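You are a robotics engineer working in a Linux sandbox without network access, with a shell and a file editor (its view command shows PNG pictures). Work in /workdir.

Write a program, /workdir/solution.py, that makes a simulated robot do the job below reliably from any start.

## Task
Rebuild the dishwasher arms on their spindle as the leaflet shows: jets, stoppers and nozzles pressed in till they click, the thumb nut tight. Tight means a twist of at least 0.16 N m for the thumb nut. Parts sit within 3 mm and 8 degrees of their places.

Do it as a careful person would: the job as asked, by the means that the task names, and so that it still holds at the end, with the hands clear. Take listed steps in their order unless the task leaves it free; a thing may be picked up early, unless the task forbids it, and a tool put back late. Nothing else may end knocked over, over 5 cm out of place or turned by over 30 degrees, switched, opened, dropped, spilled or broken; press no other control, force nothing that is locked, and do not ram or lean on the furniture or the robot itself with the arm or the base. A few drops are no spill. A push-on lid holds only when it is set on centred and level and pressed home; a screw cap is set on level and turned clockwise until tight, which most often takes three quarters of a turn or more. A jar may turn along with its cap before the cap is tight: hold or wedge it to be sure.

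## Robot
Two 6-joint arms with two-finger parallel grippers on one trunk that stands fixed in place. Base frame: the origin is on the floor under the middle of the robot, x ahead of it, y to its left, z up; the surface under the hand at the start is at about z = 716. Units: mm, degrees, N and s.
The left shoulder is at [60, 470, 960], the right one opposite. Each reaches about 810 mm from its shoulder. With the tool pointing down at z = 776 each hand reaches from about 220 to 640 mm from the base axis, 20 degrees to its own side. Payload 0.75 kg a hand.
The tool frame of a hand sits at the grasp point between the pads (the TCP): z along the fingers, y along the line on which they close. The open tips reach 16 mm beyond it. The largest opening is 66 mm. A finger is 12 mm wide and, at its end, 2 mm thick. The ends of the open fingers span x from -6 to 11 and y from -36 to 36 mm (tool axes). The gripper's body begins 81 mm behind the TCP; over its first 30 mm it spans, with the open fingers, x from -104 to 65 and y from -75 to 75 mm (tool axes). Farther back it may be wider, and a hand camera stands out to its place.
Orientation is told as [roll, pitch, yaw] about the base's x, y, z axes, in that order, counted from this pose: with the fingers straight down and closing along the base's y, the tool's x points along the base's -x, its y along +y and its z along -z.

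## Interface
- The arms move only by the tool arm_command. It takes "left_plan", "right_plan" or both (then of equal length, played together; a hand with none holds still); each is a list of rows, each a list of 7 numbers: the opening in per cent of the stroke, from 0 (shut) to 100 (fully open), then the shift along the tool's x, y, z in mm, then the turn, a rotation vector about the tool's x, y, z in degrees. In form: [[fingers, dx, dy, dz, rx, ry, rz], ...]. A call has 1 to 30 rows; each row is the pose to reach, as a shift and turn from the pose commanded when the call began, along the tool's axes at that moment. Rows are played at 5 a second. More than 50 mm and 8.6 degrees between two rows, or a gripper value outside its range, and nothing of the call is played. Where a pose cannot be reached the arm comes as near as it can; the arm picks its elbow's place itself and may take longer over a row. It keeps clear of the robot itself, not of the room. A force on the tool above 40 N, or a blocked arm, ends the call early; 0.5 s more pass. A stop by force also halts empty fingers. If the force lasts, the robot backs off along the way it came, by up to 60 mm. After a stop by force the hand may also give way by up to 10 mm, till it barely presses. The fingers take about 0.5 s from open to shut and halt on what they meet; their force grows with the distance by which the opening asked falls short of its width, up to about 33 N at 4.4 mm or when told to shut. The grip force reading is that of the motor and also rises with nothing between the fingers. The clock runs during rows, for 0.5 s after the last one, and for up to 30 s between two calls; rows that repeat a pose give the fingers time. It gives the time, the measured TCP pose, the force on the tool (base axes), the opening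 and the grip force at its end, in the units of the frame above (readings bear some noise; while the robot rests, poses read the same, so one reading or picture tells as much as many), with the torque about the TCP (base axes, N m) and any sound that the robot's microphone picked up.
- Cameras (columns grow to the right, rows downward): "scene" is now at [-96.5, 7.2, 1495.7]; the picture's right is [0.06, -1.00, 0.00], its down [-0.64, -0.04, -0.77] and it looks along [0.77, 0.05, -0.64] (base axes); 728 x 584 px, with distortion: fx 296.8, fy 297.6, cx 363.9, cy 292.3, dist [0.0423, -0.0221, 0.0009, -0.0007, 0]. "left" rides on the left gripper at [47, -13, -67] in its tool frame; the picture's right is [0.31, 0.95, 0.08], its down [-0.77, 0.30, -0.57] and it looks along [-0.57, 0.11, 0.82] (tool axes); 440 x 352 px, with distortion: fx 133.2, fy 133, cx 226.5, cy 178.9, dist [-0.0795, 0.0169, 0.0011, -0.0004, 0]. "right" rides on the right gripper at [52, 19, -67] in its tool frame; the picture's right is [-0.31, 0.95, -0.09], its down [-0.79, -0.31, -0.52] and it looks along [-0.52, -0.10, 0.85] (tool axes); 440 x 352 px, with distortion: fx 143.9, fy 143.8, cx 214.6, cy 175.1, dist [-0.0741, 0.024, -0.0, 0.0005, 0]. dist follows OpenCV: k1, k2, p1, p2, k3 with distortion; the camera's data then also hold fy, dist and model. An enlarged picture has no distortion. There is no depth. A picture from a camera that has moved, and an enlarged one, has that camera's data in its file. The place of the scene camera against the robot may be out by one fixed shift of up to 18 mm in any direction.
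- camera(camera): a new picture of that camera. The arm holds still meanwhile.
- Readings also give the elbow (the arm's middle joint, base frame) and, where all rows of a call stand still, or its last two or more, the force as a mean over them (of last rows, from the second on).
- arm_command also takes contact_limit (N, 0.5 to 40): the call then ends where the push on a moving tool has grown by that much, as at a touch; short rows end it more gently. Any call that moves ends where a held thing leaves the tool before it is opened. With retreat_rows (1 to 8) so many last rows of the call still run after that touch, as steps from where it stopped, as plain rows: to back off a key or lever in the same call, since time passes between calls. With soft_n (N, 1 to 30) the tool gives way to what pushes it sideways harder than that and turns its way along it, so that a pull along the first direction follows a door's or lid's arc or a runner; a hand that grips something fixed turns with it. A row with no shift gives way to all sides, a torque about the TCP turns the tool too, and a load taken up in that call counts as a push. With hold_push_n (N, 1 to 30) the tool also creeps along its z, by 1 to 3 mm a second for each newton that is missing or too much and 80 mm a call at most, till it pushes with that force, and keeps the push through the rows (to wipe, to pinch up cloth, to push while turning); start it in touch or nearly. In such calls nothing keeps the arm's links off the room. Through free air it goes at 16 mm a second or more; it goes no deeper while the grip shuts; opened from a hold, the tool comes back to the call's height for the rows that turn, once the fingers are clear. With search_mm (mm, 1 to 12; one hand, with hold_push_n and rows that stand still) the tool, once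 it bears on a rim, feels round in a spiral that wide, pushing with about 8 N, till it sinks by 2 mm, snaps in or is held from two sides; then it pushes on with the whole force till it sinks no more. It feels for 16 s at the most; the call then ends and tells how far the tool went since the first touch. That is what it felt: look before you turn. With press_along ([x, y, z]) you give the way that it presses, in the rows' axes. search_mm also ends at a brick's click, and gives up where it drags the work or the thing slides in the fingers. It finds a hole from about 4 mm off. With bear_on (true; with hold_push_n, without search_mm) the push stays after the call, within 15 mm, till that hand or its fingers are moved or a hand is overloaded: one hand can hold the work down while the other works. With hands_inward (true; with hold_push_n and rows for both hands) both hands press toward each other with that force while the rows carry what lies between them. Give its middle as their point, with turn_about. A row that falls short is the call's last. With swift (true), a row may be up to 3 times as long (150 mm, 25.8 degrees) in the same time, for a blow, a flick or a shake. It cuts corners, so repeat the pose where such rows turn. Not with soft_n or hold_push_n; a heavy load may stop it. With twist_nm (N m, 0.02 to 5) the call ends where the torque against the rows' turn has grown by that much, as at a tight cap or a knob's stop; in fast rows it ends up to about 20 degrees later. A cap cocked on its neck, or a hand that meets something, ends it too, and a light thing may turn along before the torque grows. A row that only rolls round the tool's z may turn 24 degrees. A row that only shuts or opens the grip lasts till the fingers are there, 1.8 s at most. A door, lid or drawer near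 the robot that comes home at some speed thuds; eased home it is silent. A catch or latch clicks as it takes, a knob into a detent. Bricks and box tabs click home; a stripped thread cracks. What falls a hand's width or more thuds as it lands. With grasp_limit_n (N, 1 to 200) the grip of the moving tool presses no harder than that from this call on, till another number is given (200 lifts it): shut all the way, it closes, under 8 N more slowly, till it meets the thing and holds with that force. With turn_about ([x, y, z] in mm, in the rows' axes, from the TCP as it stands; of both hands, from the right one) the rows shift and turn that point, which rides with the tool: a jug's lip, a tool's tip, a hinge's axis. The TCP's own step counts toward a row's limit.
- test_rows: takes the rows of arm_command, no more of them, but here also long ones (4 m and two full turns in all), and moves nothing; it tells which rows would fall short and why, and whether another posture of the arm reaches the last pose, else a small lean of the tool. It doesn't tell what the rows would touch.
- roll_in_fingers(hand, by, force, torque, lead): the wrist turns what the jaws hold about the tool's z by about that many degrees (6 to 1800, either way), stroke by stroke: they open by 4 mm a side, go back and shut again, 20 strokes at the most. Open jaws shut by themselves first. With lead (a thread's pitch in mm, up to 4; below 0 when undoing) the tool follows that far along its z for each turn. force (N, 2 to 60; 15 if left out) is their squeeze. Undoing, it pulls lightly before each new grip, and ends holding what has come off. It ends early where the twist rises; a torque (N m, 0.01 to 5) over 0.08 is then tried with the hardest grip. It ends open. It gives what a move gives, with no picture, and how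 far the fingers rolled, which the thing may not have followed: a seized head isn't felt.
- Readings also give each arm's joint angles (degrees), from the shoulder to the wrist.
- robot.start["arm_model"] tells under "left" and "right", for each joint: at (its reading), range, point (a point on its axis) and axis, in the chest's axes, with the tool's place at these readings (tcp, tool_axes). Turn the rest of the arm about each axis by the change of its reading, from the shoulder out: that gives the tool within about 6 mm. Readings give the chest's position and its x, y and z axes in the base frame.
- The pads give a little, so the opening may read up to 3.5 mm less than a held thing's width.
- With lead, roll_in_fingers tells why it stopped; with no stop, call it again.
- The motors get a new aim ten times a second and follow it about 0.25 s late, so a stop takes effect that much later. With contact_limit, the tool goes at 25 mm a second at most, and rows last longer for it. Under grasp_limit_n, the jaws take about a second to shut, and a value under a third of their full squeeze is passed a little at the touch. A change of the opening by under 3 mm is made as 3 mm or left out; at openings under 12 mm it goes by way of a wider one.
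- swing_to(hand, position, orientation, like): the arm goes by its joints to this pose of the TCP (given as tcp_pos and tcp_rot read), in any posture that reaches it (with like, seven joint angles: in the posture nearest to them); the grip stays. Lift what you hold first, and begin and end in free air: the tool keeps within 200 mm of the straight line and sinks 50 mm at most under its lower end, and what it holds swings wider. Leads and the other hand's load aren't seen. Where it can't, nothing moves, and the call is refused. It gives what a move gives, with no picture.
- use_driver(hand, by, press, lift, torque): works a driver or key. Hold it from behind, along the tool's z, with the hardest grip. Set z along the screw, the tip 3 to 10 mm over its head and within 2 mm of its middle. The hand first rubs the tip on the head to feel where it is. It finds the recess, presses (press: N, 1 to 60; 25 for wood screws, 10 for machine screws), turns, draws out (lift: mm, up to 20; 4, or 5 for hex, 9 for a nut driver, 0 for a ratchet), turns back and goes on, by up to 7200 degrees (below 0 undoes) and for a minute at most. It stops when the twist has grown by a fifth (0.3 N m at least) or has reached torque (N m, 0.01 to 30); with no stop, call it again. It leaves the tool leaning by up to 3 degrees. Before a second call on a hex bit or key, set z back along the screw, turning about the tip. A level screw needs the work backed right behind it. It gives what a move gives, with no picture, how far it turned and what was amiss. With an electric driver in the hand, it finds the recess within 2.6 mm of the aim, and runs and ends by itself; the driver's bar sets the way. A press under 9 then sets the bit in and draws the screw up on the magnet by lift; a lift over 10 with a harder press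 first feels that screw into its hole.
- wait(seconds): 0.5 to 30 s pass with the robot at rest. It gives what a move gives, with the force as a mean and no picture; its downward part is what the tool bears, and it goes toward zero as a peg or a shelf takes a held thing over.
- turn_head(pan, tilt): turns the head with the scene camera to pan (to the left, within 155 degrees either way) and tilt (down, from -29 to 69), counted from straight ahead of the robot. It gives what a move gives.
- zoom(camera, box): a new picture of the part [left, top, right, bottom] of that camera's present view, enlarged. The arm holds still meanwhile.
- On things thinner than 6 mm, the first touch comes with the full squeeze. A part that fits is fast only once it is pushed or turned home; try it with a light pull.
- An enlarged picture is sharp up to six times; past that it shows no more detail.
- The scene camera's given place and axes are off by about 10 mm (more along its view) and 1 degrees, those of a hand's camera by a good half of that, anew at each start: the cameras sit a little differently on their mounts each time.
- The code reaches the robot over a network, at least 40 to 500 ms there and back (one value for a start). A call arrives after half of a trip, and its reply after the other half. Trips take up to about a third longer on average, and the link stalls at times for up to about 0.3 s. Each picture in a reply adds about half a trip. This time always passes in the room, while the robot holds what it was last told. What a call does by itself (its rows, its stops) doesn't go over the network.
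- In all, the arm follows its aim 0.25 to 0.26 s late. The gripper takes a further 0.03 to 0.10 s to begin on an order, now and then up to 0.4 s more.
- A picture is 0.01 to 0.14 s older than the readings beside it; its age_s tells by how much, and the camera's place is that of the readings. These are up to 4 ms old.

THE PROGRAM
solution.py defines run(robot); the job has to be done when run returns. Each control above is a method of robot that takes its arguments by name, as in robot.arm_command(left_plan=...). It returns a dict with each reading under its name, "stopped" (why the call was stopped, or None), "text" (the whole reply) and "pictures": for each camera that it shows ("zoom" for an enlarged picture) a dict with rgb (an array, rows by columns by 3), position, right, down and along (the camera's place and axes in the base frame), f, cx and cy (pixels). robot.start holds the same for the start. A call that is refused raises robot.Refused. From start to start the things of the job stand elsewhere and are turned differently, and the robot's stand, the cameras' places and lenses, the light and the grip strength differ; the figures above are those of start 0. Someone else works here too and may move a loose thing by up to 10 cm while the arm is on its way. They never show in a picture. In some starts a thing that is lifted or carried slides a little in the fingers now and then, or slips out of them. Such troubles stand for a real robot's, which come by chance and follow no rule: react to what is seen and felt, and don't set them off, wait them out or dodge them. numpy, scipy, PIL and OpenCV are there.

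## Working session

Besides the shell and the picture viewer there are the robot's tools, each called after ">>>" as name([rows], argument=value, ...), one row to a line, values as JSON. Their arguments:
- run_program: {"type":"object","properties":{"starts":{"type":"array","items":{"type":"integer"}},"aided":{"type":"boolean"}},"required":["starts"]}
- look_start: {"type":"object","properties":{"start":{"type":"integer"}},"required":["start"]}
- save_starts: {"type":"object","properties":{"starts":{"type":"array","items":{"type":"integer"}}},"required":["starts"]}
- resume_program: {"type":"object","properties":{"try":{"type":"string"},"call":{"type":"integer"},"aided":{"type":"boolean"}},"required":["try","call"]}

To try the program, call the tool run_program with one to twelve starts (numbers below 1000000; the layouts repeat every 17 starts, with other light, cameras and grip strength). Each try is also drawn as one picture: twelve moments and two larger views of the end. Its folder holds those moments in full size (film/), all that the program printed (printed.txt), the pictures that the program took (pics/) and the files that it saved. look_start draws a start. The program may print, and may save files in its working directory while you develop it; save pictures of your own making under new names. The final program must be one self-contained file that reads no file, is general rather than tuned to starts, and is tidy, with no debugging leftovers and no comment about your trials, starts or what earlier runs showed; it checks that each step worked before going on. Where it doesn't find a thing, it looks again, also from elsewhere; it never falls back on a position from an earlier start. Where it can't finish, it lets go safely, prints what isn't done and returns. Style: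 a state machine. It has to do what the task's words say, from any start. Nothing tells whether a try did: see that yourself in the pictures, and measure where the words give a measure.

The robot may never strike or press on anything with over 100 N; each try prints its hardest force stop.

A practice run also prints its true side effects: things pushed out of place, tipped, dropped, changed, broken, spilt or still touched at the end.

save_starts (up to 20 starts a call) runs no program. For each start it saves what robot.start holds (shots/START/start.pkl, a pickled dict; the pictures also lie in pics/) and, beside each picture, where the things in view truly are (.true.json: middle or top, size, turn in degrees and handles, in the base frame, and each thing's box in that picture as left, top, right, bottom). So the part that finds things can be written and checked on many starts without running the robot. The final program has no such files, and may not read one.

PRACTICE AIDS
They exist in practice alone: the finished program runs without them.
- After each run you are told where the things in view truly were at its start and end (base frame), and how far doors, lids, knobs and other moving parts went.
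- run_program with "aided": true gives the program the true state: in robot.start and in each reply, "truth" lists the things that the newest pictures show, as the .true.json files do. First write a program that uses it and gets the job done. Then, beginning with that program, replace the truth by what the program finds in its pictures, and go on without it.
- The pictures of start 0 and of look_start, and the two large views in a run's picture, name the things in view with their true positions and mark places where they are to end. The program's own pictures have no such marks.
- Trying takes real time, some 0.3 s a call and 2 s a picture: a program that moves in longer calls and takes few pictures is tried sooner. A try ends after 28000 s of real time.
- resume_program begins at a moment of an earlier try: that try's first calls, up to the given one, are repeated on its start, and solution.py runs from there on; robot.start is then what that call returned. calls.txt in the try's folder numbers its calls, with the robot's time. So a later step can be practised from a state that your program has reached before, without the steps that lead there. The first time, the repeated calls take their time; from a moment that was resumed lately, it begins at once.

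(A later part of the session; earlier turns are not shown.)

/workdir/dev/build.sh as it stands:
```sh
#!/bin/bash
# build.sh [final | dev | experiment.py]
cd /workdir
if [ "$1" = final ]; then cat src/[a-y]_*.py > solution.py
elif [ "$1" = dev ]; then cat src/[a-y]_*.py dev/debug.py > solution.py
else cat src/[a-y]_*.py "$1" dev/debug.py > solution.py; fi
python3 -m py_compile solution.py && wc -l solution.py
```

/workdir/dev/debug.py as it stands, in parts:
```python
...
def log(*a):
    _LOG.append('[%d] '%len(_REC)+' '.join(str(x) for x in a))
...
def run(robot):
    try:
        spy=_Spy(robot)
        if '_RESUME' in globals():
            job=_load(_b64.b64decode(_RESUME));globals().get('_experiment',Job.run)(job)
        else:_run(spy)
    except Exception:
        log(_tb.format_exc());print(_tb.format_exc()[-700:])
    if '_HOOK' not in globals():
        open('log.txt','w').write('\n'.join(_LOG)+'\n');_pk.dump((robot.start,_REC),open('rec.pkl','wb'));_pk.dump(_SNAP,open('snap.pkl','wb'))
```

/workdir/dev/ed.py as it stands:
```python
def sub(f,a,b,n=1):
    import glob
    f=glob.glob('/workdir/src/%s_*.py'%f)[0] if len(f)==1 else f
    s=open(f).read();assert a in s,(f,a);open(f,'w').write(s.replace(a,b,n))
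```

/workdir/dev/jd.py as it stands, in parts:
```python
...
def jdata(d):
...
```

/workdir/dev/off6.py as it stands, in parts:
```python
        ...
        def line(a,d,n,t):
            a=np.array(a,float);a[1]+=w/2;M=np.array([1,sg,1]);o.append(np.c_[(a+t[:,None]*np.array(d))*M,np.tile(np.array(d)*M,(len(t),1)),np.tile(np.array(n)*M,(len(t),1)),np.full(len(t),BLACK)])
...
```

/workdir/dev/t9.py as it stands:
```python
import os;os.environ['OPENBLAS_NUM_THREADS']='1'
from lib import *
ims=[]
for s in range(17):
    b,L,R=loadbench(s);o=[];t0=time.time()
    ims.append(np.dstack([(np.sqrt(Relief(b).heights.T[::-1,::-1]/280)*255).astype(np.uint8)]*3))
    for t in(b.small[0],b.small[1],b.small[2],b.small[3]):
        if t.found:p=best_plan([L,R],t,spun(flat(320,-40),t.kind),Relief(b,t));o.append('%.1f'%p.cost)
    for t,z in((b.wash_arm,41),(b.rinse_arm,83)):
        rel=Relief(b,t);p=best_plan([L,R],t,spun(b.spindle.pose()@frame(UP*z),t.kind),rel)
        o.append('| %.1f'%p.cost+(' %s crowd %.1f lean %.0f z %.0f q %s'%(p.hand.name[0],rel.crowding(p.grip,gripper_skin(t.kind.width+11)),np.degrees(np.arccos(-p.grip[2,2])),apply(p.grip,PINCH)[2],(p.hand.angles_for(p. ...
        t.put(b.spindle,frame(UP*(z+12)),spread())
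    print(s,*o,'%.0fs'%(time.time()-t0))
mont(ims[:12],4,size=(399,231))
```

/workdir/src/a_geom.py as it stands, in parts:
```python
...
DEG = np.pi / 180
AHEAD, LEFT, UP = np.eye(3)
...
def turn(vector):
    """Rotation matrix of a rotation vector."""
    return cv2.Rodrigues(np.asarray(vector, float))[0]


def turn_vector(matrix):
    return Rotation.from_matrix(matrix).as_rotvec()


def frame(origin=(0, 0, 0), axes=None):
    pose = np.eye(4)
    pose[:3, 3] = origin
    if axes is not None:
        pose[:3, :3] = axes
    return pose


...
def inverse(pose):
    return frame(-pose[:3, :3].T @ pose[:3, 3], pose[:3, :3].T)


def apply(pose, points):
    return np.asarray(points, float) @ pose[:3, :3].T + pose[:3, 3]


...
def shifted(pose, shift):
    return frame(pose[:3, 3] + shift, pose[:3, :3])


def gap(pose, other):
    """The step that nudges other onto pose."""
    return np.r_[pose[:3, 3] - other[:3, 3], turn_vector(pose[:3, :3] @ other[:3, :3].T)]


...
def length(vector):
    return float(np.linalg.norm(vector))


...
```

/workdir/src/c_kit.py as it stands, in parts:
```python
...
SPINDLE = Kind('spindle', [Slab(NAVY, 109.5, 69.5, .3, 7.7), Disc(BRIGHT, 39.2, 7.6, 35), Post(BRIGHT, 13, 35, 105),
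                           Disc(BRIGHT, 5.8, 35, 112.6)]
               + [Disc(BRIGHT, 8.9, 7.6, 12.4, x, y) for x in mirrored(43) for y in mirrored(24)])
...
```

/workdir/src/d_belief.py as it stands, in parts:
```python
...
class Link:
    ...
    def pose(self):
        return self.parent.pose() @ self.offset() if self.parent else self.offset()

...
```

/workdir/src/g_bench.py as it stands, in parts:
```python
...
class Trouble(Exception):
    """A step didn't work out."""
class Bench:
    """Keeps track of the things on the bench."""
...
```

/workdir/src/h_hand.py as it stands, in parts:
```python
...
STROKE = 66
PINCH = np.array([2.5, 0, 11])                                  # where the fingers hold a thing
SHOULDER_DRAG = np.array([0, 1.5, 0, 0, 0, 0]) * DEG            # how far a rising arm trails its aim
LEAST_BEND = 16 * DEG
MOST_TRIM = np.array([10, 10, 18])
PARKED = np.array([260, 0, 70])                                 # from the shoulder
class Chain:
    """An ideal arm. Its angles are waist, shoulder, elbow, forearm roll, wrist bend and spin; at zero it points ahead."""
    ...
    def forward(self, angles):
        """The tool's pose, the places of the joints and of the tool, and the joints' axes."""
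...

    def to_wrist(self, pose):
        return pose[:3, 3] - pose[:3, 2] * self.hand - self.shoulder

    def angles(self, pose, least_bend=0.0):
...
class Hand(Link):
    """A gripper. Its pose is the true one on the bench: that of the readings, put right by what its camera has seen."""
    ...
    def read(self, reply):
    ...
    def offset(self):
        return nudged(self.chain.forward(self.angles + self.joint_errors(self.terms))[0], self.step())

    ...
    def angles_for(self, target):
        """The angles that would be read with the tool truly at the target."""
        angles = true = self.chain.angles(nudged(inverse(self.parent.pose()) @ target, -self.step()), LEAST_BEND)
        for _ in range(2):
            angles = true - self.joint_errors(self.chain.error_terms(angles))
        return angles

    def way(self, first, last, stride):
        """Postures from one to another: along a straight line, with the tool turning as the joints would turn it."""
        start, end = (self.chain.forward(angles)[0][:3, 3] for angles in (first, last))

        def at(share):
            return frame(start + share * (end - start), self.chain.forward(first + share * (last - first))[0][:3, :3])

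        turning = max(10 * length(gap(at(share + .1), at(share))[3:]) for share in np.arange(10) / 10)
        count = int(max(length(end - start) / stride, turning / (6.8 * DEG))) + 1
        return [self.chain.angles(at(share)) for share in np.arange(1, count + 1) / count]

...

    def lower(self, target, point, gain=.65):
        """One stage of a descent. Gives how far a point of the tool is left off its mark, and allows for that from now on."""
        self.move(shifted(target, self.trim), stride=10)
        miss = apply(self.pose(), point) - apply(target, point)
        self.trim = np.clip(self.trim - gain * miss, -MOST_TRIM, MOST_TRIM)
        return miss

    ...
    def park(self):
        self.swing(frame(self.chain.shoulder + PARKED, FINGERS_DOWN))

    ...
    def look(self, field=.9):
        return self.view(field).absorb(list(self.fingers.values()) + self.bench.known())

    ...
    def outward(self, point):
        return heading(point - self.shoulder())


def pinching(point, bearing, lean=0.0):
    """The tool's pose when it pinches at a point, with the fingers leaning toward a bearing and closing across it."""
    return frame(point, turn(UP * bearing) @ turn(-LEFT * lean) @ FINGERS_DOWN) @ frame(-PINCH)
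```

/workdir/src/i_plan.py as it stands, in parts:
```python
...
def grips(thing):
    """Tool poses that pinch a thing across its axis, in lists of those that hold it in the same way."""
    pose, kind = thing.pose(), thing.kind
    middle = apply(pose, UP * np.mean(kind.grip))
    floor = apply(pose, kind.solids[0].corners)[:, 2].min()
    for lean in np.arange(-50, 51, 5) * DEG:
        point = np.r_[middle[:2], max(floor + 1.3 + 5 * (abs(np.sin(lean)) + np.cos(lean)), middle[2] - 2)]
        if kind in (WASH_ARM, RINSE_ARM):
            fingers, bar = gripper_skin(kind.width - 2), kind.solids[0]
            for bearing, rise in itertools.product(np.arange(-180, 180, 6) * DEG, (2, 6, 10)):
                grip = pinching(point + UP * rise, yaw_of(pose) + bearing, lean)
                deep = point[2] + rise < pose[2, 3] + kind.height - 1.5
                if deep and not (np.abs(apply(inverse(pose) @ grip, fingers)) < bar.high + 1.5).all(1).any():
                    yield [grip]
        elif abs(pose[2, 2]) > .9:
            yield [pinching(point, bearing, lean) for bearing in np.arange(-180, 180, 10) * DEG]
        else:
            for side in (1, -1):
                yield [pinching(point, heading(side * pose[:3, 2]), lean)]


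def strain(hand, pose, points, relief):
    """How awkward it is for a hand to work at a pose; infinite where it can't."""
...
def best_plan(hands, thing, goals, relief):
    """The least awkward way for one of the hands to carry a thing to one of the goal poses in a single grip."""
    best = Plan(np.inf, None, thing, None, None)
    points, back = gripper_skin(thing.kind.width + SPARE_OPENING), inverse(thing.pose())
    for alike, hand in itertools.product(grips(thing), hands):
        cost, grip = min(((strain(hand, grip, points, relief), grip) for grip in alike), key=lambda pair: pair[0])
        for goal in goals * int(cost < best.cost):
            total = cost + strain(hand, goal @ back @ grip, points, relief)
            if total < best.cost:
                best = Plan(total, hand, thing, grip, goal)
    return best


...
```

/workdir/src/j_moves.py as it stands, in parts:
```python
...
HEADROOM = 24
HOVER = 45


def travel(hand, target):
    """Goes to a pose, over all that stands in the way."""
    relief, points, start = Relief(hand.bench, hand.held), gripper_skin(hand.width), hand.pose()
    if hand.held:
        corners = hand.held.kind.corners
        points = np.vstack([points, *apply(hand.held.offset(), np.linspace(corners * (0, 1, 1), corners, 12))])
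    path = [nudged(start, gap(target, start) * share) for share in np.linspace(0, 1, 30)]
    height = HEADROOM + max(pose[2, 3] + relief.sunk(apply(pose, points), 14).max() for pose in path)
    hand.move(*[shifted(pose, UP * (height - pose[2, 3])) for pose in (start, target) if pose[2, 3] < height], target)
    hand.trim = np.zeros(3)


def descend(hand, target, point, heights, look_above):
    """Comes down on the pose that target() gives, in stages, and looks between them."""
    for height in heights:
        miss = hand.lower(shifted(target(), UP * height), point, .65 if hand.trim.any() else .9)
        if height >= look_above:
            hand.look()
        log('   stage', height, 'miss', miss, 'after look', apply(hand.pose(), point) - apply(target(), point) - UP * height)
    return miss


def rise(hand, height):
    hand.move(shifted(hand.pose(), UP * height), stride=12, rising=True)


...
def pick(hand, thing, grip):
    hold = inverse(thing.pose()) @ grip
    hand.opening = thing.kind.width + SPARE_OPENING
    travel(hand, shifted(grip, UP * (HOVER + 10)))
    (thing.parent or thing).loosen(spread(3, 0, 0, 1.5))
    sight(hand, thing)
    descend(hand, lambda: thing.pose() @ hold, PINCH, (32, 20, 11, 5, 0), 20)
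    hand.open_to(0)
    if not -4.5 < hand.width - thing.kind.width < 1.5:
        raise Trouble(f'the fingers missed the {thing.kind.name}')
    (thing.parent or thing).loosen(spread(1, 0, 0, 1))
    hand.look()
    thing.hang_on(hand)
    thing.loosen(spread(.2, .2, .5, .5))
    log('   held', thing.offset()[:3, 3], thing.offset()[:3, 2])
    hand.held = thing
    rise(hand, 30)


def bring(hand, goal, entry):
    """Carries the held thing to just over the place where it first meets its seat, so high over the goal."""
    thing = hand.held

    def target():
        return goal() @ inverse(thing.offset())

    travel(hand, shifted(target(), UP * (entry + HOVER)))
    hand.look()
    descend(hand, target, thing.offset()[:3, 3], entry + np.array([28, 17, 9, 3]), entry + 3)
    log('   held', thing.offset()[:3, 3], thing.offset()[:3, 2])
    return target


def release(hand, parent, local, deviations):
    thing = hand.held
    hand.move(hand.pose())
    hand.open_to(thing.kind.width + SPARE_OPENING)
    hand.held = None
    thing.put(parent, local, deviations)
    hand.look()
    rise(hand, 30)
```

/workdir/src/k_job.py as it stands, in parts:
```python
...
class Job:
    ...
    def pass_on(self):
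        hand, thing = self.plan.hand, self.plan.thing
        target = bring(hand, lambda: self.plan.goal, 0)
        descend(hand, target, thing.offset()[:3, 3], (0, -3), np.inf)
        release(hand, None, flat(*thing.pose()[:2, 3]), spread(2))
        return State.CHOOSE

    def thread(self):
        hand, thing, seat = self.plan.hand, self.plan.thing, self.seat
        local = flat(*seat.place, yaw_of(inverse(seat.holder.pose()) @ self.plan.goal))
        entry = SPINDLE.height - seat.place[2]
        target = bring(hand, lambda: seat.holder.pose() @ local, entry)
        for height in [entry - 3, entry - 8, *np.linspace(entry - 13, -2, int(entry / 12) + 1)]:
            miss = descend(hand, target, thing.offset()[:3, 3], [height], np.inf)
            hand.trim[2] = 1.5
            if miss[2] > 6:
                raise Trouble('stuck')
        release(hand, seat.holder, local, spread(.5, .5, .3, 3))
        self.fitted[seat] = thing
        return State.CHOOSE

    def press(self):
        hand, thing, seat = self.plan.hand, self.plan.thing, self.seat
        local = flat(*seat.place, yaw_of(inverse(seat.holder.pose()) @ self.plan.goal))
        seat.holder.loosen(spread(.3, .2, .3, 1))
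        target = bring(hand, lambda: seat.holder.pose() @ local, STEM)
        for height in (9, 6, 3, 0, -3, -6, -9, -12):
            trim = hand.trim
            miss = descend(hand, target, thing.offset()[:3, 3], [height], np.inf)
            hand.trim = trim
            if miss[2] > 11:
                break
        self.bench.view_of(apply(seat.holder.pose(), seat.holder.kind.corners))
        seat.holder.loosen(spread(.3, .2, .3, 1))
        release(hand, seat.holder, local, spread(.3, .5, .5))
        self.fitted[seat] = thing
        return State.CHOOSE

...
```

```bash
cd /workdir/dev && python3 - <<'EOF'
from ed import sub
import re
s=open('/workdir/src/h_hand.py').read()
a=s.index('    def way(self');b=s.index('    def lower(self')
s=s[:a]+'''    def line(self, first, last):
        """Postures from one to another along a straight line, with the tool turning as the joints would turn it."""
        start, end = (self.chain.pose(angles)[:3, 3] for angles in (first, last))
        count = int(max(length(end - start) / 38, length(last - first) / (20 * DEG))) + 1
        return [self.chain.angles(frame(start + share * (end - start), self.chain.pose(first + share * (last - first))[:3, :3]))
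                for share in np.arange(1, count + 1) / count]

    def play(self, poses, **options):
        for first in range(0, len(poses), 20):
            part = poses[first:first + 20]
            rows = [np.r_[100 * self.opening / STROKE, step[:3, 3], turn_vector(step[:3, :3]) / DEG].tolist()
                    for step in inverse(self.aim) @ part]
            reply = self.read(self.robot.arm_command(**{self.name + '_plan': rows}, **options))
            self.aim = part[-1]
            if reply['stopped']:
                self.aim, self.goal = self.reading, self.angles
                raise Trouble(f'the {self.name} arm {reply["stopped"]}')
        return reply

    def follow(self, postures, stride, **options):
        poses = []
        for first, last in zip([self.chain.angles(self.aim), *postures], postures):
            step = gap(self.chain.pose(last), self.chain.pose(first))
            count = int(max(length(step[:3]) / stride, length(step[3:]) / (7 * DEG))) + 1
            poses += map(self.chain.pose, np.linspace(first, last, count + 1)[1:])
        return self.play(poses, **options)

    def move(self, target, stride=10, lifting=0.0, **options):
        """Goes straight to a pose. Lifting is the share of a rising arm's drag to allow for."""
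        first, self.goal = self.goal, self.angles_for(target)
        return self.follow(self.line(first, self.goal) - lifting * DRAG, stride, **options)

    def cross(self, over_here, over_there, target):
        """Goes up, across and down. Near full reach, shoulder and elbow move in turn, lest their friction stop the arm."""
        up, across, down = map(self.angles_for, (over_here, over_there, target))
        fold, unfold = (max(EASY_BEND - angles[2], 0) * FOLDING for angles in (up, across))
        postures = [*(self.line(self.goal, up) - DRAG)]
        if fold.any():
            postures += [up + fold[0] - DRAG, up + fold[0], up + fold[1]]
        postures += [*(self.line(up + fold[1], across + unfold[1]) - DRAG)]
        if unfold.any():
            postures += [across + unfold[0] - DRAG, across + unfold[0]]
        self.goal, self.trim = down, np.zeros(3)
        self.follow(postures + self.line(across, down), 40)

'''+s[b:]
open('/workdir/src/h_hand.py','w').write(s)
sub('h','''SHOULDER_DRAG = np.array([0, 1.5, 0, 0, 0, 0]) * DEG            # how far a rising arm trails its aim
LEAST_BEND = 16 * DEG
''','''DRAG = np.array([0, 2.5, 1.3, 0, -.5, 0]) * DEG                 # how far a rising arm trails its aim
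LEAST_BEND, EASY_BEND = 14 * DEG, 48 * DEG                      # of the elbow
FOLDING = np.array([[0, -.5, -.05, 0, .55, 0],                  # the turns that bend the elbow: the shoulder's part first,
                    [0, -.5, 1, 0, -.5, 0]])                    # then the whole
''')
sub('h','self.move(shifted(target, self.trim), stride=10)','self.move(shifted(target, self.trim))')
sub('h','''    def to_wrist(self''','''    def pose(self, angles):
        return self.forward(angles)[0]

    def to_wrist(self''')
sub('j','''    hand.move(*[shifted(pose, UP * (height - pose[2, 3])) for pose in (start, target) if pose[2, 3] < height], target)
    hand.trim = np.zeros(3)
''','''    hand.cross(*(shifted(pose, UP * max(height - pose[2, 3], 10)) for pose in (start, target)), target)
''')
sub('j','stride=12, rising=True','15, lifting=1')
sub('j','hand.move(hand.pose())','hand.move(hand.pose(), lifting=.35)')
EOF
cd .. && dev/build.sh dev
```

```text
1330 solution.py
```

>>> run_program(starts=[0,1], aided=true)

```text
start 0: the program ran to its end; ended at 129 s after 104 calls; force stops 1, the hardest at 40 N; side effects: arm wash is still touched; picture: runs/014_start0/film.png
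truly, at the start (base frame, mm): thrust washer middle [644.0, 125.0, 719.0], turned -57.0 degrees; wash arm middle [578.0, -95.0, 729.0], turned -99.0 degrees; spacer bush middle [511.0, 129.0, 724.0], turned -75.0 degrees; rinse arm middle [655.0, -119.0, 726.0], turned -96.0 degrees; wash jet middle [449.0, -437.0, 733.0], turned -52.0 degrees; wash jet middle [468.0, -397.0, 733.0], turned 75.0 degrees; wash jet middle [409.0, -418.0, 733.0], turned 62.0 degrees; wash jet middle [432.0, 196.0, 733.0], turned -122.0 degrees; wash jet middle [459.0, 139.0, 733.0], turned -38.0 degrees; wash jet middle [474.0, 181.0, 733.0], turned -157.0 degrees; clean-out stopper middle [375.0, 170.0, 733.0], turned 126.0 degrees; clean-out stopper middle [389.0, 211.0, 733.0], turned -65.0 degrees; rinse nozzle middle [368.0, -398.0, 733.0], turned 20.0 degrees; rinse nozzle middle [387.0, -359.0, 733.0], turned -50.0 degrees; rinse nozzle middle [417.0, 155.0, 733.0], turned -90.0 degrees; rinse nozzle middle [427.0, -378.0, 733.0], turned -61.0 degrees
truly, at the end (base frame, mm): thrust washer middle [497.0, -120.0, 754.0], turned -179.0 degrees; wash arm middle [571.0, -99.0, 732.0], turned -100.0 degrees; spacer bush middle [511.0, 129.0, 724.0], turned -75.0 degrees; rinse arm middle [655.0, -119.0, 726.0], turned -96.0 degrees; wash jet middle [449.0, -437.0, 733.0], turned -52.0 degrees; wash jet middle [468.0, -397.0, 733.0], turned 75.0 degrees; wash jet middle [409.0, -418.0, 733.0], turned 62.0 degrees; wash jet middle [432.0, 196.0, 733.0], turned -122.0 degrees; wash jet middle [459.0, 139.0, 733.0], turned -38.0 degrees; wash jet middle [474.0, 181.0, 733.0], turned -157.0 degrees; clean-out stopper middle [375.0, 170.0, 733.0], turned 126.0 degrees; clean-out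 stopper middle [389.0, 211.0, 733.0], turned -65.0 degrees; rinse nozzle middle [368.0, -398.0, 733.0], turned 20.0 degrees; rinse nozzle middle [387.0, -359.0, 733.0], turned -50.0 degrees; rinse nozzle middle [417.0, 155.0, 733.0], turned -90.0 degrees; rinse nozzle middle [427.0, -378.0, 733.0], turned -61.0 degrees
=1)
    ~~~~~~~~~^^^^^^^^^^^^^^^^^^^^^^^^^^^^^^^^^^^^^^^^^^^^^^^^^^
  File "solution.py", line 908, in move
    return self.follow(self.line(first, self.goal) - lifting * DRAG, stride, **options)
           ~~~~~~~~~~~^^^^^^^^^^^^^^^^^^^^^^^^^^^^^^^^^^^^^^^^^^^^^^^^^^^^^^^^^^^^^^^^^
  File "solution.py", line 903, in follow
    return self.play(poses, **options)
           ~~~~~~~~~^^^^^^^^^^^^^^^^^^
  File "solution.py", line 894, in play
    raise Trouble(f'the {self.name} arm {reply["stopped"]}')
<run_path>.Trouble: the right arm stopped in row 4 (right hand): the force on the tool passed its limit at 40 N (the readings are from after the stop); the commanded pose is now the measured one

start 1: the program ran to its end; ended at 146 s after 115 calls; force stops 0; side effects: arm wash is still touched; picture: runs/014_start1/film.png
truly, at the start (base frame, mm): thrust washer middle [511.0, 231.0, 723.0], turned -70.0 degrees; wash arm middle [538.0, -88.0, 733.0], turned -73.0 degrees; spacer bush middle [569.0, 195.0, 728.0], turned -101.0 degrees; rinse arm middle [612.0, -88.0, 730.0], turned -84.0 degrees; wash jet middle [317.0, 130.0, 737.0], turned -48.0 degrees; wash jet middle [336.0, -385.0, 737.0], turned 130.0 degrees; wash jet middle [346.0, 164.0, 737.0], turned -126.0 degrees; wash jet middle [352.0, -426.0, 737.0], turned -171.0 degrees; wash jet middle [375.0, 198.0, 737.0], turned 43.0 degrees; wash jet middle [409.0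, 170.0, 737.0], turned -74.0 degrees; clean-out stopper middle [419.0, -352.0, 737.0], turned -22.0 degrees; clean-out stopper middle [435.0, -392.0, 737.0], turned 76.0 degrees; rinse nozzle middle [351.0, 101.0, 737.0], turned 58.0 degrees; rinse nozzle middle [380.0, 136.0, 737.0], turned 24.0 degrees; rinse nozzle middle [377.0, -368.0, 737.0], turned -78.0 degrees; rinse nozzle middle [394.0, -409.0, 737.0], turned -51.0 degrees
truly, at the end (base frame, mm): thrust washer middle [468.0, -95.0, 758.0], turned -130.0 degrees; wash arm middle [469.0, -93.0, 829.0], turned -88.0 degrees; spacer bush middle [569.0, 195.0, 728.0], turned -101.0 degrees; rinse arm middle [612.0, -88.0, 730.0], turned -84.0 degrees; wash jet middle [317.0, 130.0, 737.0], turned -48.0 degrees; wash jet middle [336.0, -385.0, 737.0], turned 130.0 degrees; wash jet middle [346.0, 164.0, 737.0], turned -126.0 degrees; wash jet middle [352.0, -426.0, 737.0], turned -171.0 degrees; wash jet middle [375.0, 198.0, 737.0], turned 43.0 degrees; wash jet middle [409.0, 170.0, 737.0], turned -74.0 degrees; clean-out stopper middle [419.0, -352.0, 737.0], turned -22.0 degrees; clean-out stopper middle [435.0, -392.0, 737.0], turned 76.0 degrees; rinse nozzle middle [351.0, 101.0, 737.0], turned 58.0 degrees; rinse nozzle middle [380.0, 136.0, 737.0], turned 24.0 degrees; rinse nozzle middle [377.0, -368.0, 737.0], turned -78.0 degrees; rinse nozzle middle [394.0, -409.0, 737.0], turned -51.0 degrees
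Traceback (most recent call last):
  File "solution.py", line 1326, in run
    else:_run(spy)
         ~~~~^^^^^
  File "solution.py", line 1265, in run
    Job(robot).run()
    ~~~~~~~~~~~~~~^^
  File "solution.py", line 1171, in run
    self.state = getattr(self, self.state.name.lower())()
                 ~~~~~~~~~~~~~~~~~~~~~~~~~~~~~~~~~~~~~~^^
  File "solution.py", line 1313, in f
    return g(self)
  File "solution.py", line 1234, in thread
    raise Trouble('stuck')
<run_path>.Trouble: stuck
```

```bash
cd /workdir && dev/lg 014_start1 101 115 'see'; cd dev; cat > jd2.py <<'EOF'
from jd import *
d,a,b=sys.argv[1],int(sys.argv[2]),int(sys.argv[3])
st,rec=pickle.load(open('/workdir/runs/%s/rec.pkl'%d,'rb'))
for x in jdata(d):
    if a<=x['i']<=b:
        c=Chain(st['arm_model'][x['h']],st['chest position'])
        _,pl,ax=c.forward(x['q']*DEG);t=np.cross(ax,pl[4]-pl[:-1])[:3]/1000@x['F']
        print(x['i'],x['q'][[1,2,4]].round(1),'dc',x['dc'][[1,2,4]].round(1),'e',x['e'][[1,2,4]].round(1),'t',t[1:].round(1),'%.0f'%length(x['F']))
EOF
python3 jd2.py 014_start0 90 104; ./lg 014_start0 88 104 'see\|stage'
```

```text
[101] r 4 [0 -23 -5 -50] -> [532.2 -89.3 766.4] F [7 3 -12] w 46.5 
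[101] STATE thread 132.2
[102] r 13 [0 -25 76 -94] -> [464.5 -97.1 895.7] F [6 3 1] w 46.5 
[104] r 2 [0 6 0 15] -> [464.5 -96.8 882.1] F [3 1 3] w 46.5 
[105] stage 99.6 miss [-1.52 -3.04 -7.36] after look [-1.73 -2.72 -7.32]
[106] r 1 [0 -1 -1 5] -> [464.1 -96.6 872.7] F [-17 -13 -4] w 46.5 
[107] stage 88.6 miss [-2.27 -3.26 -5.67] after look [-1.7 -2.69 -5.79]
[108] r 1 [0 -1 -1 5] -> [465.4 -94.7 868.5] F [-16 -12 -2] w 46.5 
[109] stage 80.6 miss [-1. -1.36 -1.91] after look [-1.21 -1.55 -2.02]
[110] r 1 [0 1 -1 5] -> [465.7 -94.3 864.0] F [-14 -12 -1] w 46.5 
[111] stage 74.6 miss [-0.82 -1.01 -0.63] after look [-1.13 -0.93 -0.58]
[111] held [11.24 -0.81 29.37] [-0.39 0.03 -0.92]
[112] r 1 [0 1 0 5] -> [466.6 -92.7 857.7] F [-16 -12 -2] w 46.5 
[112] stage 68.6 miss [0.14 0.6 -0.92] after look [0.14 0.6 -0.92]
[113] r 2 [0 6 0 14] -> [468.8 -90.1 851.4] F [3 1 8] w 46.2 
[113] stage 63.599999999999994 miss [2.75 3.49 -2.16] after look [2.75 3.49 -2.16]
[114] r 1 [0 4 1 4] -> [466.9 -90.7 845.4] F [5 4 4] w 46.2 
[114] stage 58.599999999999994 miss [1.05 2.88 -3.14] after look [1.05 2.88 -3.14]
[115] r 2 [0 6 0 11] -> [467.3 -90.8 843.4] F [6 3 18] w 46.2 
[115] stage 46.48 miss [1.75 3.02 7.03] after look [1.75 3.02 7.03]
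[115] TROUBLE stuck
[115] Traceback (most recent call last):
91 [-27.2  47.6  66. ] dc [-4.4 -1.4  3.7] e [-3.  -0.5 -0.2] t [4.3 2.7] 9
92 [-23.7  15.3  85. ] dc [  5.9 -31.   18.3] e [-0.6  0.8 -0.9] t [-2.5 -1.6] 9
93 [-13.5  21.5  68.7] dc [ 10.2   6.2 -16.4] e [-0.7  0.9 -1. ] t [-2.7 -1.6] 6
95 [-12.1  24.3  64.7] dc [ 1.5  1.8 -3.1] e [-0.5 -0.1 -0.1] t [-2.5 -1.4] 5
97 [-10.   21.9  65.3] dc [ 1.5 -2.1  0.3] e [-1.   0.1 -0.4] t [-1.7  1.2] 35
99 [-9.  20.6 65.5] dc [ 1.6 -2.3  0.7] e [-0.5 -0.8  0.1] t [-2.3  0.8] 36
100 [-8.  19.6 65.7] dc [ 1.1 -1.4  0.3] e [-0.3 -1.3  0.1] t [-2.5  0.5] 34
101 [-8.  21.3 63.9] dc [ 1.1 -1.3  0.2] e [ 0.7 -4.2  2.2] t [-0.9 -1.5] 19
102 [-8.2 21.9 63.4] dc [0. 0. 0.] e [ 0.9 -4.8  2.7] t [-1.4 -2.3] 29
[88] r 2 [0 -4 0 -11] -> [499.0 -113.1 768.3] F [1 1 2] w 32.9 
[89] r 2 [68 0 0 0] -> [498.8 -112.9 768.2] F [1 2 1] w 44.9 
[91] r 4 [68 -12 -2 -49] -> [499.4 -112.9 796.6] F [-4 -3 -8] w 44.9 
[91] STATE choose 114.3
[91] PLAN wash arm (0 0 41) 10.813482938788574 right
[91] lean 14.999999999999995
[91] STATE fetch 114.3
[92] r 20 [89 -63 -30 -96] -> [560.8 -99.2 932.7] F [5 4 6] w 58.8 
[93] r 4 [89 18 2 137] -> [574.6 -88.9 795.0] F [3 2 5] w 58.8 
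[95] r 3 [89 7 3 24] -> [572.8 -90.4 767.1] F [2 1 4] w 58.8 
[97] r 1 [89 -1 -2 5] -> [573.8 -89.7 757.0] F [-29 -19 3] w 58.8 
[99] r 1 [89 0 -1 5] -> [574.8 -89.1 752.5] F [-28 -21 5] w 58.8 
[100] r 1 [89 0 -1 5] -> [575.3 -89.2 747.8] F [-28 -19 5] w 58.8 
[101] r 1 [89 0 0 5] -> [573.9 -89.5 739.3] F [15 12 1] w 58.8 
[102] r 2 [0 0 0 0] -> [574.0 -89.9 738.7] F [24 16 1] w 46.4 
[103] held [3.79 -0.15 23.94] [-0.24 0. -0.97]
[104] r 4 [0 -15 -3 -47] -> [569.3 -94.2 742.1] F [-25 -17 0] w 46.2 stopped in row 4 (right hand): the force on the tool passed its limit at 40 N (the readings are from 
[104] TROUBLE the right arm stopped in row 4 (right hand): the force on the tool passed its limit at 40 N (the readings are from after the stop); the commanded pose is no
[104] Traceback (most recent call last):
```

```bash
cd /workdir && cat > dev/x3.py <<'EOF'
def run(robot):
    b=Bench(robot);L,R=Hand(b,'left'),Hand(b,'right');L.park();R.park()
    rng=np.random.default_rng(1);S={};P=np.array([2.5,0,28])
    for x,y,lean,sw,z0 in((400,-400,0,0,60),(470,-200,0,0,60),(470,-90,10,0,120),(480,10,28,0,70),(320,-30,0,30,50),(460,-130,20,25,130),(450,-300,0,0,110),(490,-120,5,0,70)):
        p=np.array([x,y,z0+0.]);T=pinching(p,R.outward(p)+sw*DEG,lean*DEG);A=turn(UP*R.outward(p))
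        for name,offs,g0,g in(('straight',(0,0,0,0,0,0),.9,.65),('slant',(7,4,2,.8,0,0),.9,.65),('slant5',(7,4,2,.8,0,0),.8,.4),('big',(12,7,3.5,1.5,.3,0),.9,.5)):
            R.move(shifted(T,np.r_[-40,-30,0]+rng.uniform(-50,40,3)*[1,1,0]+UP*60),40,1)
            H=shifted(T,UP*45+A@[1,.8,0]*offs[0]+rng.normal(0,1.2,3));R.cross(shifted(R.pose(),UP*10),shifted(H,UP*10),H)
            R.trim=A@[2.5,0,5]*(name!='straight')
            for i,z in enumerate((28,17,9,3,0)):
                m=R.lower(shifted(T,UP*z+A@[1,.8,0]*offs[i+1]),P,g if i else g0);S.setdefault((name,z),[]).append(A.T@m)
            S.setdefault((name,'trim'),[]).append(A.T@R.trim);S.setdefault((name,'F'),[]).append(A.T@R.force);S.setdefault((name,'rot'),[]).append(A.T@gap(R.pose(),T)[3:]/DEG)
    for k,v in S.items():log('RES',k,np.linalg.norm(np.array(v)[:,:2],axis=1).round(1),'mean',np.mean(v,0).round(1),'sd',np.std(v,0).round(1))
EOF
dev/build.sh dev/x3.py; cd dev; python3 - <<'EOF'
from ed import sub
sub('i','spare < 10','spare < 21')
EOF
python3 t9.py
```

```text
1343 solution.py
0 8.9 0.3 1.5 0.0 | 16.8 r crowd 0.7 lean 40 z 21 q [41 46 52 92] | 13.9 r crowd 0.0 lean 40 z 18 q [ 37  34  34 -53] 2s
1 0.2 0.5 0.2 0.5 | 9.8 r crowd 3.0 lean 25 z 21 q [ 44  26  54 -71] | 12.9 r crowd 0.0 lean 35 z 18 q [ 31  33  48 -62] 2s
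2 1.2 15.4 1.0 0.0 | 4.6 r crowd 0.0 lean 15 z 13 q [ 39  13  59 -54] | 5.3 r crowd 3.0 lean 0 z 18 q [ 39   0  69 -23] 2s
3 0.9 1.0 0.9 0.4 | 4.9 r crowd 3.0 lean 0 z 13 q [ 41   0  68 -23] | 6.9 r crowd 0.7 lean 25 z 18 q [ 39  19  48 -46] 2s
4 3.7 1.0 1.5 6.7 | 6.8 r crowd 3.0 lean 5 z 17 q [ 34   3  67 -30] | 4.8 r crowd 0.0 lean 20 z 14 q [ 40  17  53 -51] 2s
5 6.5 0.0 0.2 0.1 | 9.5 r crowd 0.7 lean 25 z 21 q [ 34  24  57 -63] | 6.8 r crowd 0.7 lean 20 z 18 q [ 46  22  60 -81] 2s
6 5.5 1.3 0.2 0.0 | 2.8 r crowd 0.7 lean 10 z 21 q [ 45   7  57 -38] | 6.8 r crowd 0.0 lean 25 z 18 q [ 38  21  50 -52] 2s
7 5.7 0.0 0.8 1.9 | 2.8 r crowd 0.7 lean 10 z 17 q [ 45   6  57 -36] | 3.8 r crowd 0.0 lean 20 z 18 q [ 45  14  49 -40] 2s
8 0.9 0.1 0.1 0.5 | 7.1 r crowd 3.0 lean 20 z 21 q [ 49  18  51 -54] | 6.0 r crowd 0.0 lean 25 z 18 q [ 42  20  48 -48] 2s
9 7.2 0.0 0.4 1.1 | 1.5 r crowd 0.7 lean 10 z 17 q [ 56  -4  69 -22] | 0.3 r crowd 0.0 lean 0 z 18 q [ 51   0  63 -26] 2s
10 2.1 5.0 0.5 0.4 | 3.4 r crowd 0.0 lean 5 z 21 q [ 48   5  63 -73] | 6.1 r crowd 0.7 lean 25 z 18 q [ 43  18  44 -42] 2s
11 1.3 0.0 2.1 3.4 | 1.5 r crowd 0.0 lean 10 z 13 q [ 51   8  54 -43] | 3.8 r crowd 3.0 lean 5 z 18 q [ 47  -2  69 -23] 2s
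12 4.4 0.0 0.5 0.8 | 3.7 r crowd 0.7 lean 0 z 17 q [ 36   0  71 -22] | 2.6 r crowd 0.0 lean 15 z 10 q [ 48  13  53 -52] 2s
13 9.8 0.0 0.1 2.8 | 4.6 r crowd 0.7 lean 15 z 21 q [ 49  16  59 -71] | 9.3 r crowd 0.0 lean 25 z 14 q [ 30  24  59 -65] 2s
14 1.2 15.3 1.4 0.3 | 4.5 r crowd 0.7 lean 5 z 13 q [49  6 63 93] | 7.1 r crowd 0.0 lean 20 z 10 q [ 31  18  59 -57] 2s
15 5.1 1.3 3.2 8.5 | 3.4 r crowd 0.7 lean 0 z 13 q [ 37   0  69 -24] | 4.6 r crowd 0.0 lean 20 z 10 q [ 40  13  50 -38] 2s
16 4.0 0.5 0.5 0.1 | 8.3 r crowd 0.7 lean 25 z 21 q [ 43  26  55 -70] | 16.1 r crowd 3.0 lean 40 z 18 q [ 41  35  33 -54] 2s
```

>>> run_program(starts=[3], aided=true)

```text
start 3: the program ran to its end; ended at 298 s after 226 calls; force stops 0; side effects: none; picture: runs/015_start3/film.png
truly, at the start (base frame, mm): thrust washer middle [454.0, 146.0, 721.0], turned -95.0 degrees; wash arm middle [485.0, -97.0, 731.0], turned -98.0 degrees; spacer bush middle [498.0, 132.0, 726.0], turned -100.0 degrees; rinse arm middle [564.0, -71.0, 728.0], turned -87.0 degrees; wash jet middle [391.0, -395.0, 736.0], turned 18.0 degrees; wash jet middle [329.0, -387.0, 735.0], turned -37.0 degrees; wash jet middle [365.0, -360.0, 735.0], turned 51.0 degrees; wash jet middle [253.0, 200.0, 735.0], turned -162.0 degrees; wash jet middle [343.0, 201.0, 735.0], turned -170.0 degrees; wash jet middle [344.0, 157.0, 735.0], turned 165.0 degrees; clean-out stopper middle [401.0, -333.0, 735.0], turned -142.0 degrees; clean-out stopper middle [427.0, -369.0, 735.0], turned -79.0 degrees; rinse nozzle middle [299.0, 156.0, 735.0], turned -39.0 degrees; rinse nozzle middle [298.0, 200.0, 735.0], turned -145.0 degrees; rinse nozzle middle [355.0, -422.0, 735.0], turned -76.0 degrees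; rinse nozzle middle [254.0, 156.0, 735.0], turned 106.0 degrees
truly, at the end (base frame, mm): thrust washer middle [454.0, 146.0, 721.0], turned -95.0 degrees; wash arm middle [485.0, -97.0, 731.0], turned -98.0 degrees; spacer bush middle [498.0, 132.0, 726.0], turned -100.0 degrees; rinse arm middle [564.0, -71.0, 728.0], turned -87.0 degrees; wash jet middle [391.0, -395.0, 736.0], turned 18.0 degrees; wash jet middle [329.0, -387.0, 735.0], turned -37.0 degrees; wash jet middle [365.0, -360.0, 735.0], turned 51.0 degrees; wash jet middle [253.0, 200.0, 735.0], turned -162.0 degrees; wash jet middle [343.0, 201.0, 735.0], turned -170.0 degrees; wash jet middle [344.0, 157.0, 735.0], turned 165.0 degrees; clean-out stopper middle [401.0, -333.0, 735.0], turned -142.0 degrees; clean-out stopper middle [427.0, -369.0, 735.0], turned -79.0 degrees; rinse nozzle middle [299.0, 156.0, 735.0], turned -39.0 degrees; rinse nozzle middle [298.0, 200.0, 735.0], turned -145.0 degrees; rinse nozzle middle [355.0, -422.0, 735.0], turned -76.0 degrees; rinse nozzle middle [254.0, 156.0, 735.0], turned 106.0 degrees
```

```bash
cd /workdir && grep RES runs/015_start3/log.txt | cut -c10- | sed 's/  */ /g'
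```

```text
 ('straight', 28) [1. 2.6 2.6 2.2 1.8 1.4 2.4 2.6] mean [-1.4 -0.3 -1.5] sd [0.8 1.3 1.7]
 ('straight', 17) [1.1 3.4 1.5 1.4 2.1 1. 0.9 5. ] mean [-1.7 -0.3 -1.2] sd [1.7 0.6 1.3]
 ('straight', 9) [1.1 2.7 1.5 0.7 2.9 0.9 0.5 2. ] mean [-1.2 -0.2 -1. ] sd [1.2 0.4 1.1]
 ('straight', 3) [1. 1.9 2.8 0.5 3.4 0.7 0.3 0.7] mean [-1.1 -0.3 -1.3] sd [1.3 0.4 1.4]
 ('straight', 0) [0.6 1.1 2. 0.7 1.6 0.6 0.2 1. ] mean [-0.8 -0.1 -0.6] sd [0.6 0.5 1.3]
 ('straight', 'trim') [2.8 7.2 7. 3.3 8. 2.7 2.8 7.5] mean [4.4 0.8 4. ] sd [3.2 1.5 3.2]
 ('straight', 'F') [ 3.9 20.4 24.1 6.4 20.9 5.6 4.5 23.4] mean [-8.6 -0.5 4.4] sd [13.6 1.1 2.2]
 ('straight', 'rot') [0.2 1.2 1.3 0.6 1.2 0.5 0.3 1.4] mean [0. 0.8 0. ] sd [0.1 0.5 0.2]
 ('slant', 28) [2.1 2.5 2.6 2.6 0.8 1.9 2.8 2. ] mean [1.3 0.9 3.4] sd [0.8 1.4 1.7]
 ('slant', 17) [2.9 0.8 0.4 1.3 0.5 0.4 0.9 1.4] mean [ 0.4 -0.3 0.5] sd [1.1 0.6 0.8]
 ('slant', 9) [0.9 0.5 1. 1.2 1.2 0.2 0.1 1. ] mean [-0. 0. 0.] sd [0.6 0.6 0.6]
 ('slant', 3) [0.4 0.7 0.2 1.2 0.8 0.8 0.4 1. ] mean [-0. -0.1 -0.2] sd [0.5 0.5 0.4]
 ('slant', 0) [0.8 1.2 0.4 1.2 2.5 1.2 0.5 0.8] mean [-0.6 -0.2 -0.3] sd [0.9 0.6 0.7]
 ('slant', 'trim') [0.4 1.6 1.9 3.1 4. 1.3 1.8 2.1] mean [ 1.5 -0.4 1.9] sd [1.3 1. 1.3]
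 ('slant', 'F') [3.5 3. 5.5 7.6 3.3 5.1 4. 5.7] mean [3.8 0.7 5.4] sd [3. 0.5 0.7]
 ('slant', 'rot') [0.1 0.3 0.3 0.4 0.9 0.3 0.2 0.3] mean [ 0. 0.3 -0. ] sd [0.1 0.2 0.1]
 ('slant5', 28) [2.8 1.8 2.5 2.5 1.8 1.9 4.1 0.7] mean [1.6 0.7 2.8] sd [1.2 1.2 2.3]
 ('slant5', 17) [2. 0.5 0.7 0.6 0.5 0.3 1.3 0.8] mean [0.1 0.3 0.7] sd [0.8 0.4 0.8]
 ('slant5', 9) [0.9 1.4 0.2 0.5 0.3 0.6 1.2 2.3] mean [0.3 0.5 0.6] sd [0.6 0.7 1.1]
 ('slant5', 3) [0.8 2.1 0.3 1.3 0.2 0.5 0.5 1.7] mean [-0.1 0.4 -0.1] sd [0.7 0.8 0.6]
 ('slant5', 0) [1.1 1.9 0.3 2.8 1.2 0.8 0.6 0.9] mean [-0.6 -0. -0.4] sd [0.9 0.9 0.9]
 ('slant5', 'trim') [1.1 1.8 1.9 3.9 2. 2. 1.3 2.2] mean [ 1.3 -1.1 2.5] sd [1.3 0.6 1.7]
 ('slant5', 'F') [4. 3.4 5.9 5.7 5.2 5. 4.4 6.8] mean [3.6 0.7 5.5] sd [3.6 0.6 0.6]
 ('slant5', 'rot') [0.1 0.4 0.3 0.9 0.5 0.4 0.2 0.6] mean [-0. 0.4 0.1] sd [0.1 0.2 0.1]
 ('big', 28) [2.2 2.5 2.3 3.1 1.2 1.7 1.7 3.7] mean [0.9 1.6 1.9] sd [1. 1.3 2.4]
 ('big', 17) [0.1 0.3 3. 1.4 0.3 0. 0.9 1.4] mean [-0.4 -0. -0.7] sd [1.1 0.5 3. ]
 ('big', 9) [0.9 0.3 0.7 0.5 0.7 2. 0.7 0.2] mean [ 0.1 -0. 0.4] sd [0.8 0.3 1.3]
 ('big', 3) [0.2 0.4 0.9 0.3 0.4 0.5 0.7 0.3] mean [-0.1 -0. -0.1] sd [0.4 0.3 0.5]
 ('big', 0) [0.3 0.4 0.4 0.8 0.7 0.3 0.8 0.9] mean [ 0. -0.3 0.1] sd [0.4 0.4 0.8]
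 ('big', 'trim') [0.9 1.8 3.9 4.8 2.4 1.4 1. 3.1] mean [ 1.9 -1.3 3.4] sd [1.3 1. 3.5]
 ('big', 'F') [ 4. 5.2 12.6 2.9 6.4 5. 3.2 6.2] mean [5.6 0.7 5.3] sd [2.9 0.4 1.1]
 ('big', 'rot') [0. 0.3 1.3 0.6 0.6 0.4 0.2 0.3] mean [-0. 0.5 0.1] sd [0.1 0.4 0.2]
```

```bash
cd /workdir/dev && python3 - <<'EOF'
from ed import sub
s=open('/workdir/src/j_moves.py').read()
a=s.index('def descend');b=s.index('def rise')
s=s[:a]+'''def slanting(hand, pose, height):
    """A pose on the way down to this one. The way slants, so that no joint has to turn back against its friction."""
    aside = .1 * height ** 1.26
    return shifted(pose, turn(UP * hand.outward(pose[:3, 3])) @ (aside, .8 * aside, height))


def descend(hand, target, point, entry, looks):
    """Comes down from hovering till just over the height entry above the pose that target() gives."""
    for stage, height in enumerate(STAGES):
        miss = hand.lower(slanting(hand, shifted(target(), UP * entry), height), point, .5 if stage else .9)
        if stage < looks:
            hand.look()
        log('   stage', height, 'miss', miss, 'after look', apply(hand.pose(), point) - apply(slanting(hand, shifted(target(), UP * entry), height), point))
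    return miss


'''+s[b:]
open('/workdir/src/j_moves.py','w').write(s)
sub('j','HOVER = 45\n','HOVER, *STAGES = 45, 28, 17, 9, 3\n')
sub('j','''    travel(hand, shifted(grip, UP * (HOVER + 10)))
''','''    entry = apply(thing.pose(), thing.kind.corners)[:, 2].max() - apply(grip, PINCH)[2]
    travel(hand, slanting(hand, shifted(grip, UP * entry), HOVER))
''')
sub('j','''PINCH, (32, 20, 11, 5, 0), 20)
''','''PINCH, entry, 2)
    log('   final', hand.lower(thing.pose() @ hold, PINCH))
''')
sub('j','travel(hand, shifted(target(), UP * (entry + HOVER)))','travel(hand, slanting(hand, shifted(target(), UP * entry), HOVER))')
sub('j','entry + np.array([28, 17, 9, 3]), entry + 3)','entry, 4)')
sub('h','self.goal, self.trim = down, np.zeros(3)','self.goal, self.trim = down, turn(UP * down[0]) @ SAG')
sub('h','MOST_TRIM = ','SAG = np.array([2, 0, 3.5])                                     # how far inward and under its aim a sinking arm rests\nMOST_TRIM = ')
sub('k','''        descend(hand, target, thing.offset()[:3, 3], (0, -3), np.inf)
''','''        log('   final', hand.lower(shifted(target(), -2 * UP), thing.offset()[:3, 3]))
''')
sub('k','''        entry = SPINDLE.height - seat.place[2]''','''        entry = 105 - seat.place[2]''')
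sub('k','''        for height in [entry - 3, entry - 8, *np.linspace(entry - 13, -2, int(entry / 12) + 1)]:
            miss = descend(hand, target, thing.offset()[:3, 3], [height], np.inf)
            hand.trim[2] = 1.5
''','''        for height in [entry - 2, *np.linspace(entry - 8, -2, int(entry / 12) + 1)]:
            miss = hand.lower(shifted(target(), UP * height), thing.offset()[:3, 3], np.array([.3, .3, 0]))
            log('   sink', height, miss)
''')
sub('k','''            trim = hand.trim
            miss = descend(hand, target, thing.offset()[:3, 3], [height], np.inf)
            hand.trim = trim
''','''            miss = hand.lower(shifted(target(), UP * height), thing.offset()[:3, 3], 0)
            log('   sink', height, miss)
''')
sub('i','''                    yield [grip]''','''                    yield rise / 5, [grip]''')
sub('i','yield [pinching(point, bearing','yield 0, [pinching(point, bearing')
sub('i','yield [pinching(point, heading','yield 0, [pinching(point, heading')
sub('i','for alike, hand in','for (weakness, alike), hand in')
sub('i','min(((strain(hand, grip, points, relief), grip)','min(((weakness + strain(hand, grip, points, relief), grip)')
sub('i','in lists of those that hold it in the same way.','in lists of those that hold it in the same way, each with its weakness.')
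sub('debug.py','print(_tb.format_exc()[-700:])','print(_tb.format_exc()[-260:])')
EOF
cd .. && dev/build.sh dev
```

```text
1338 solution.py
```

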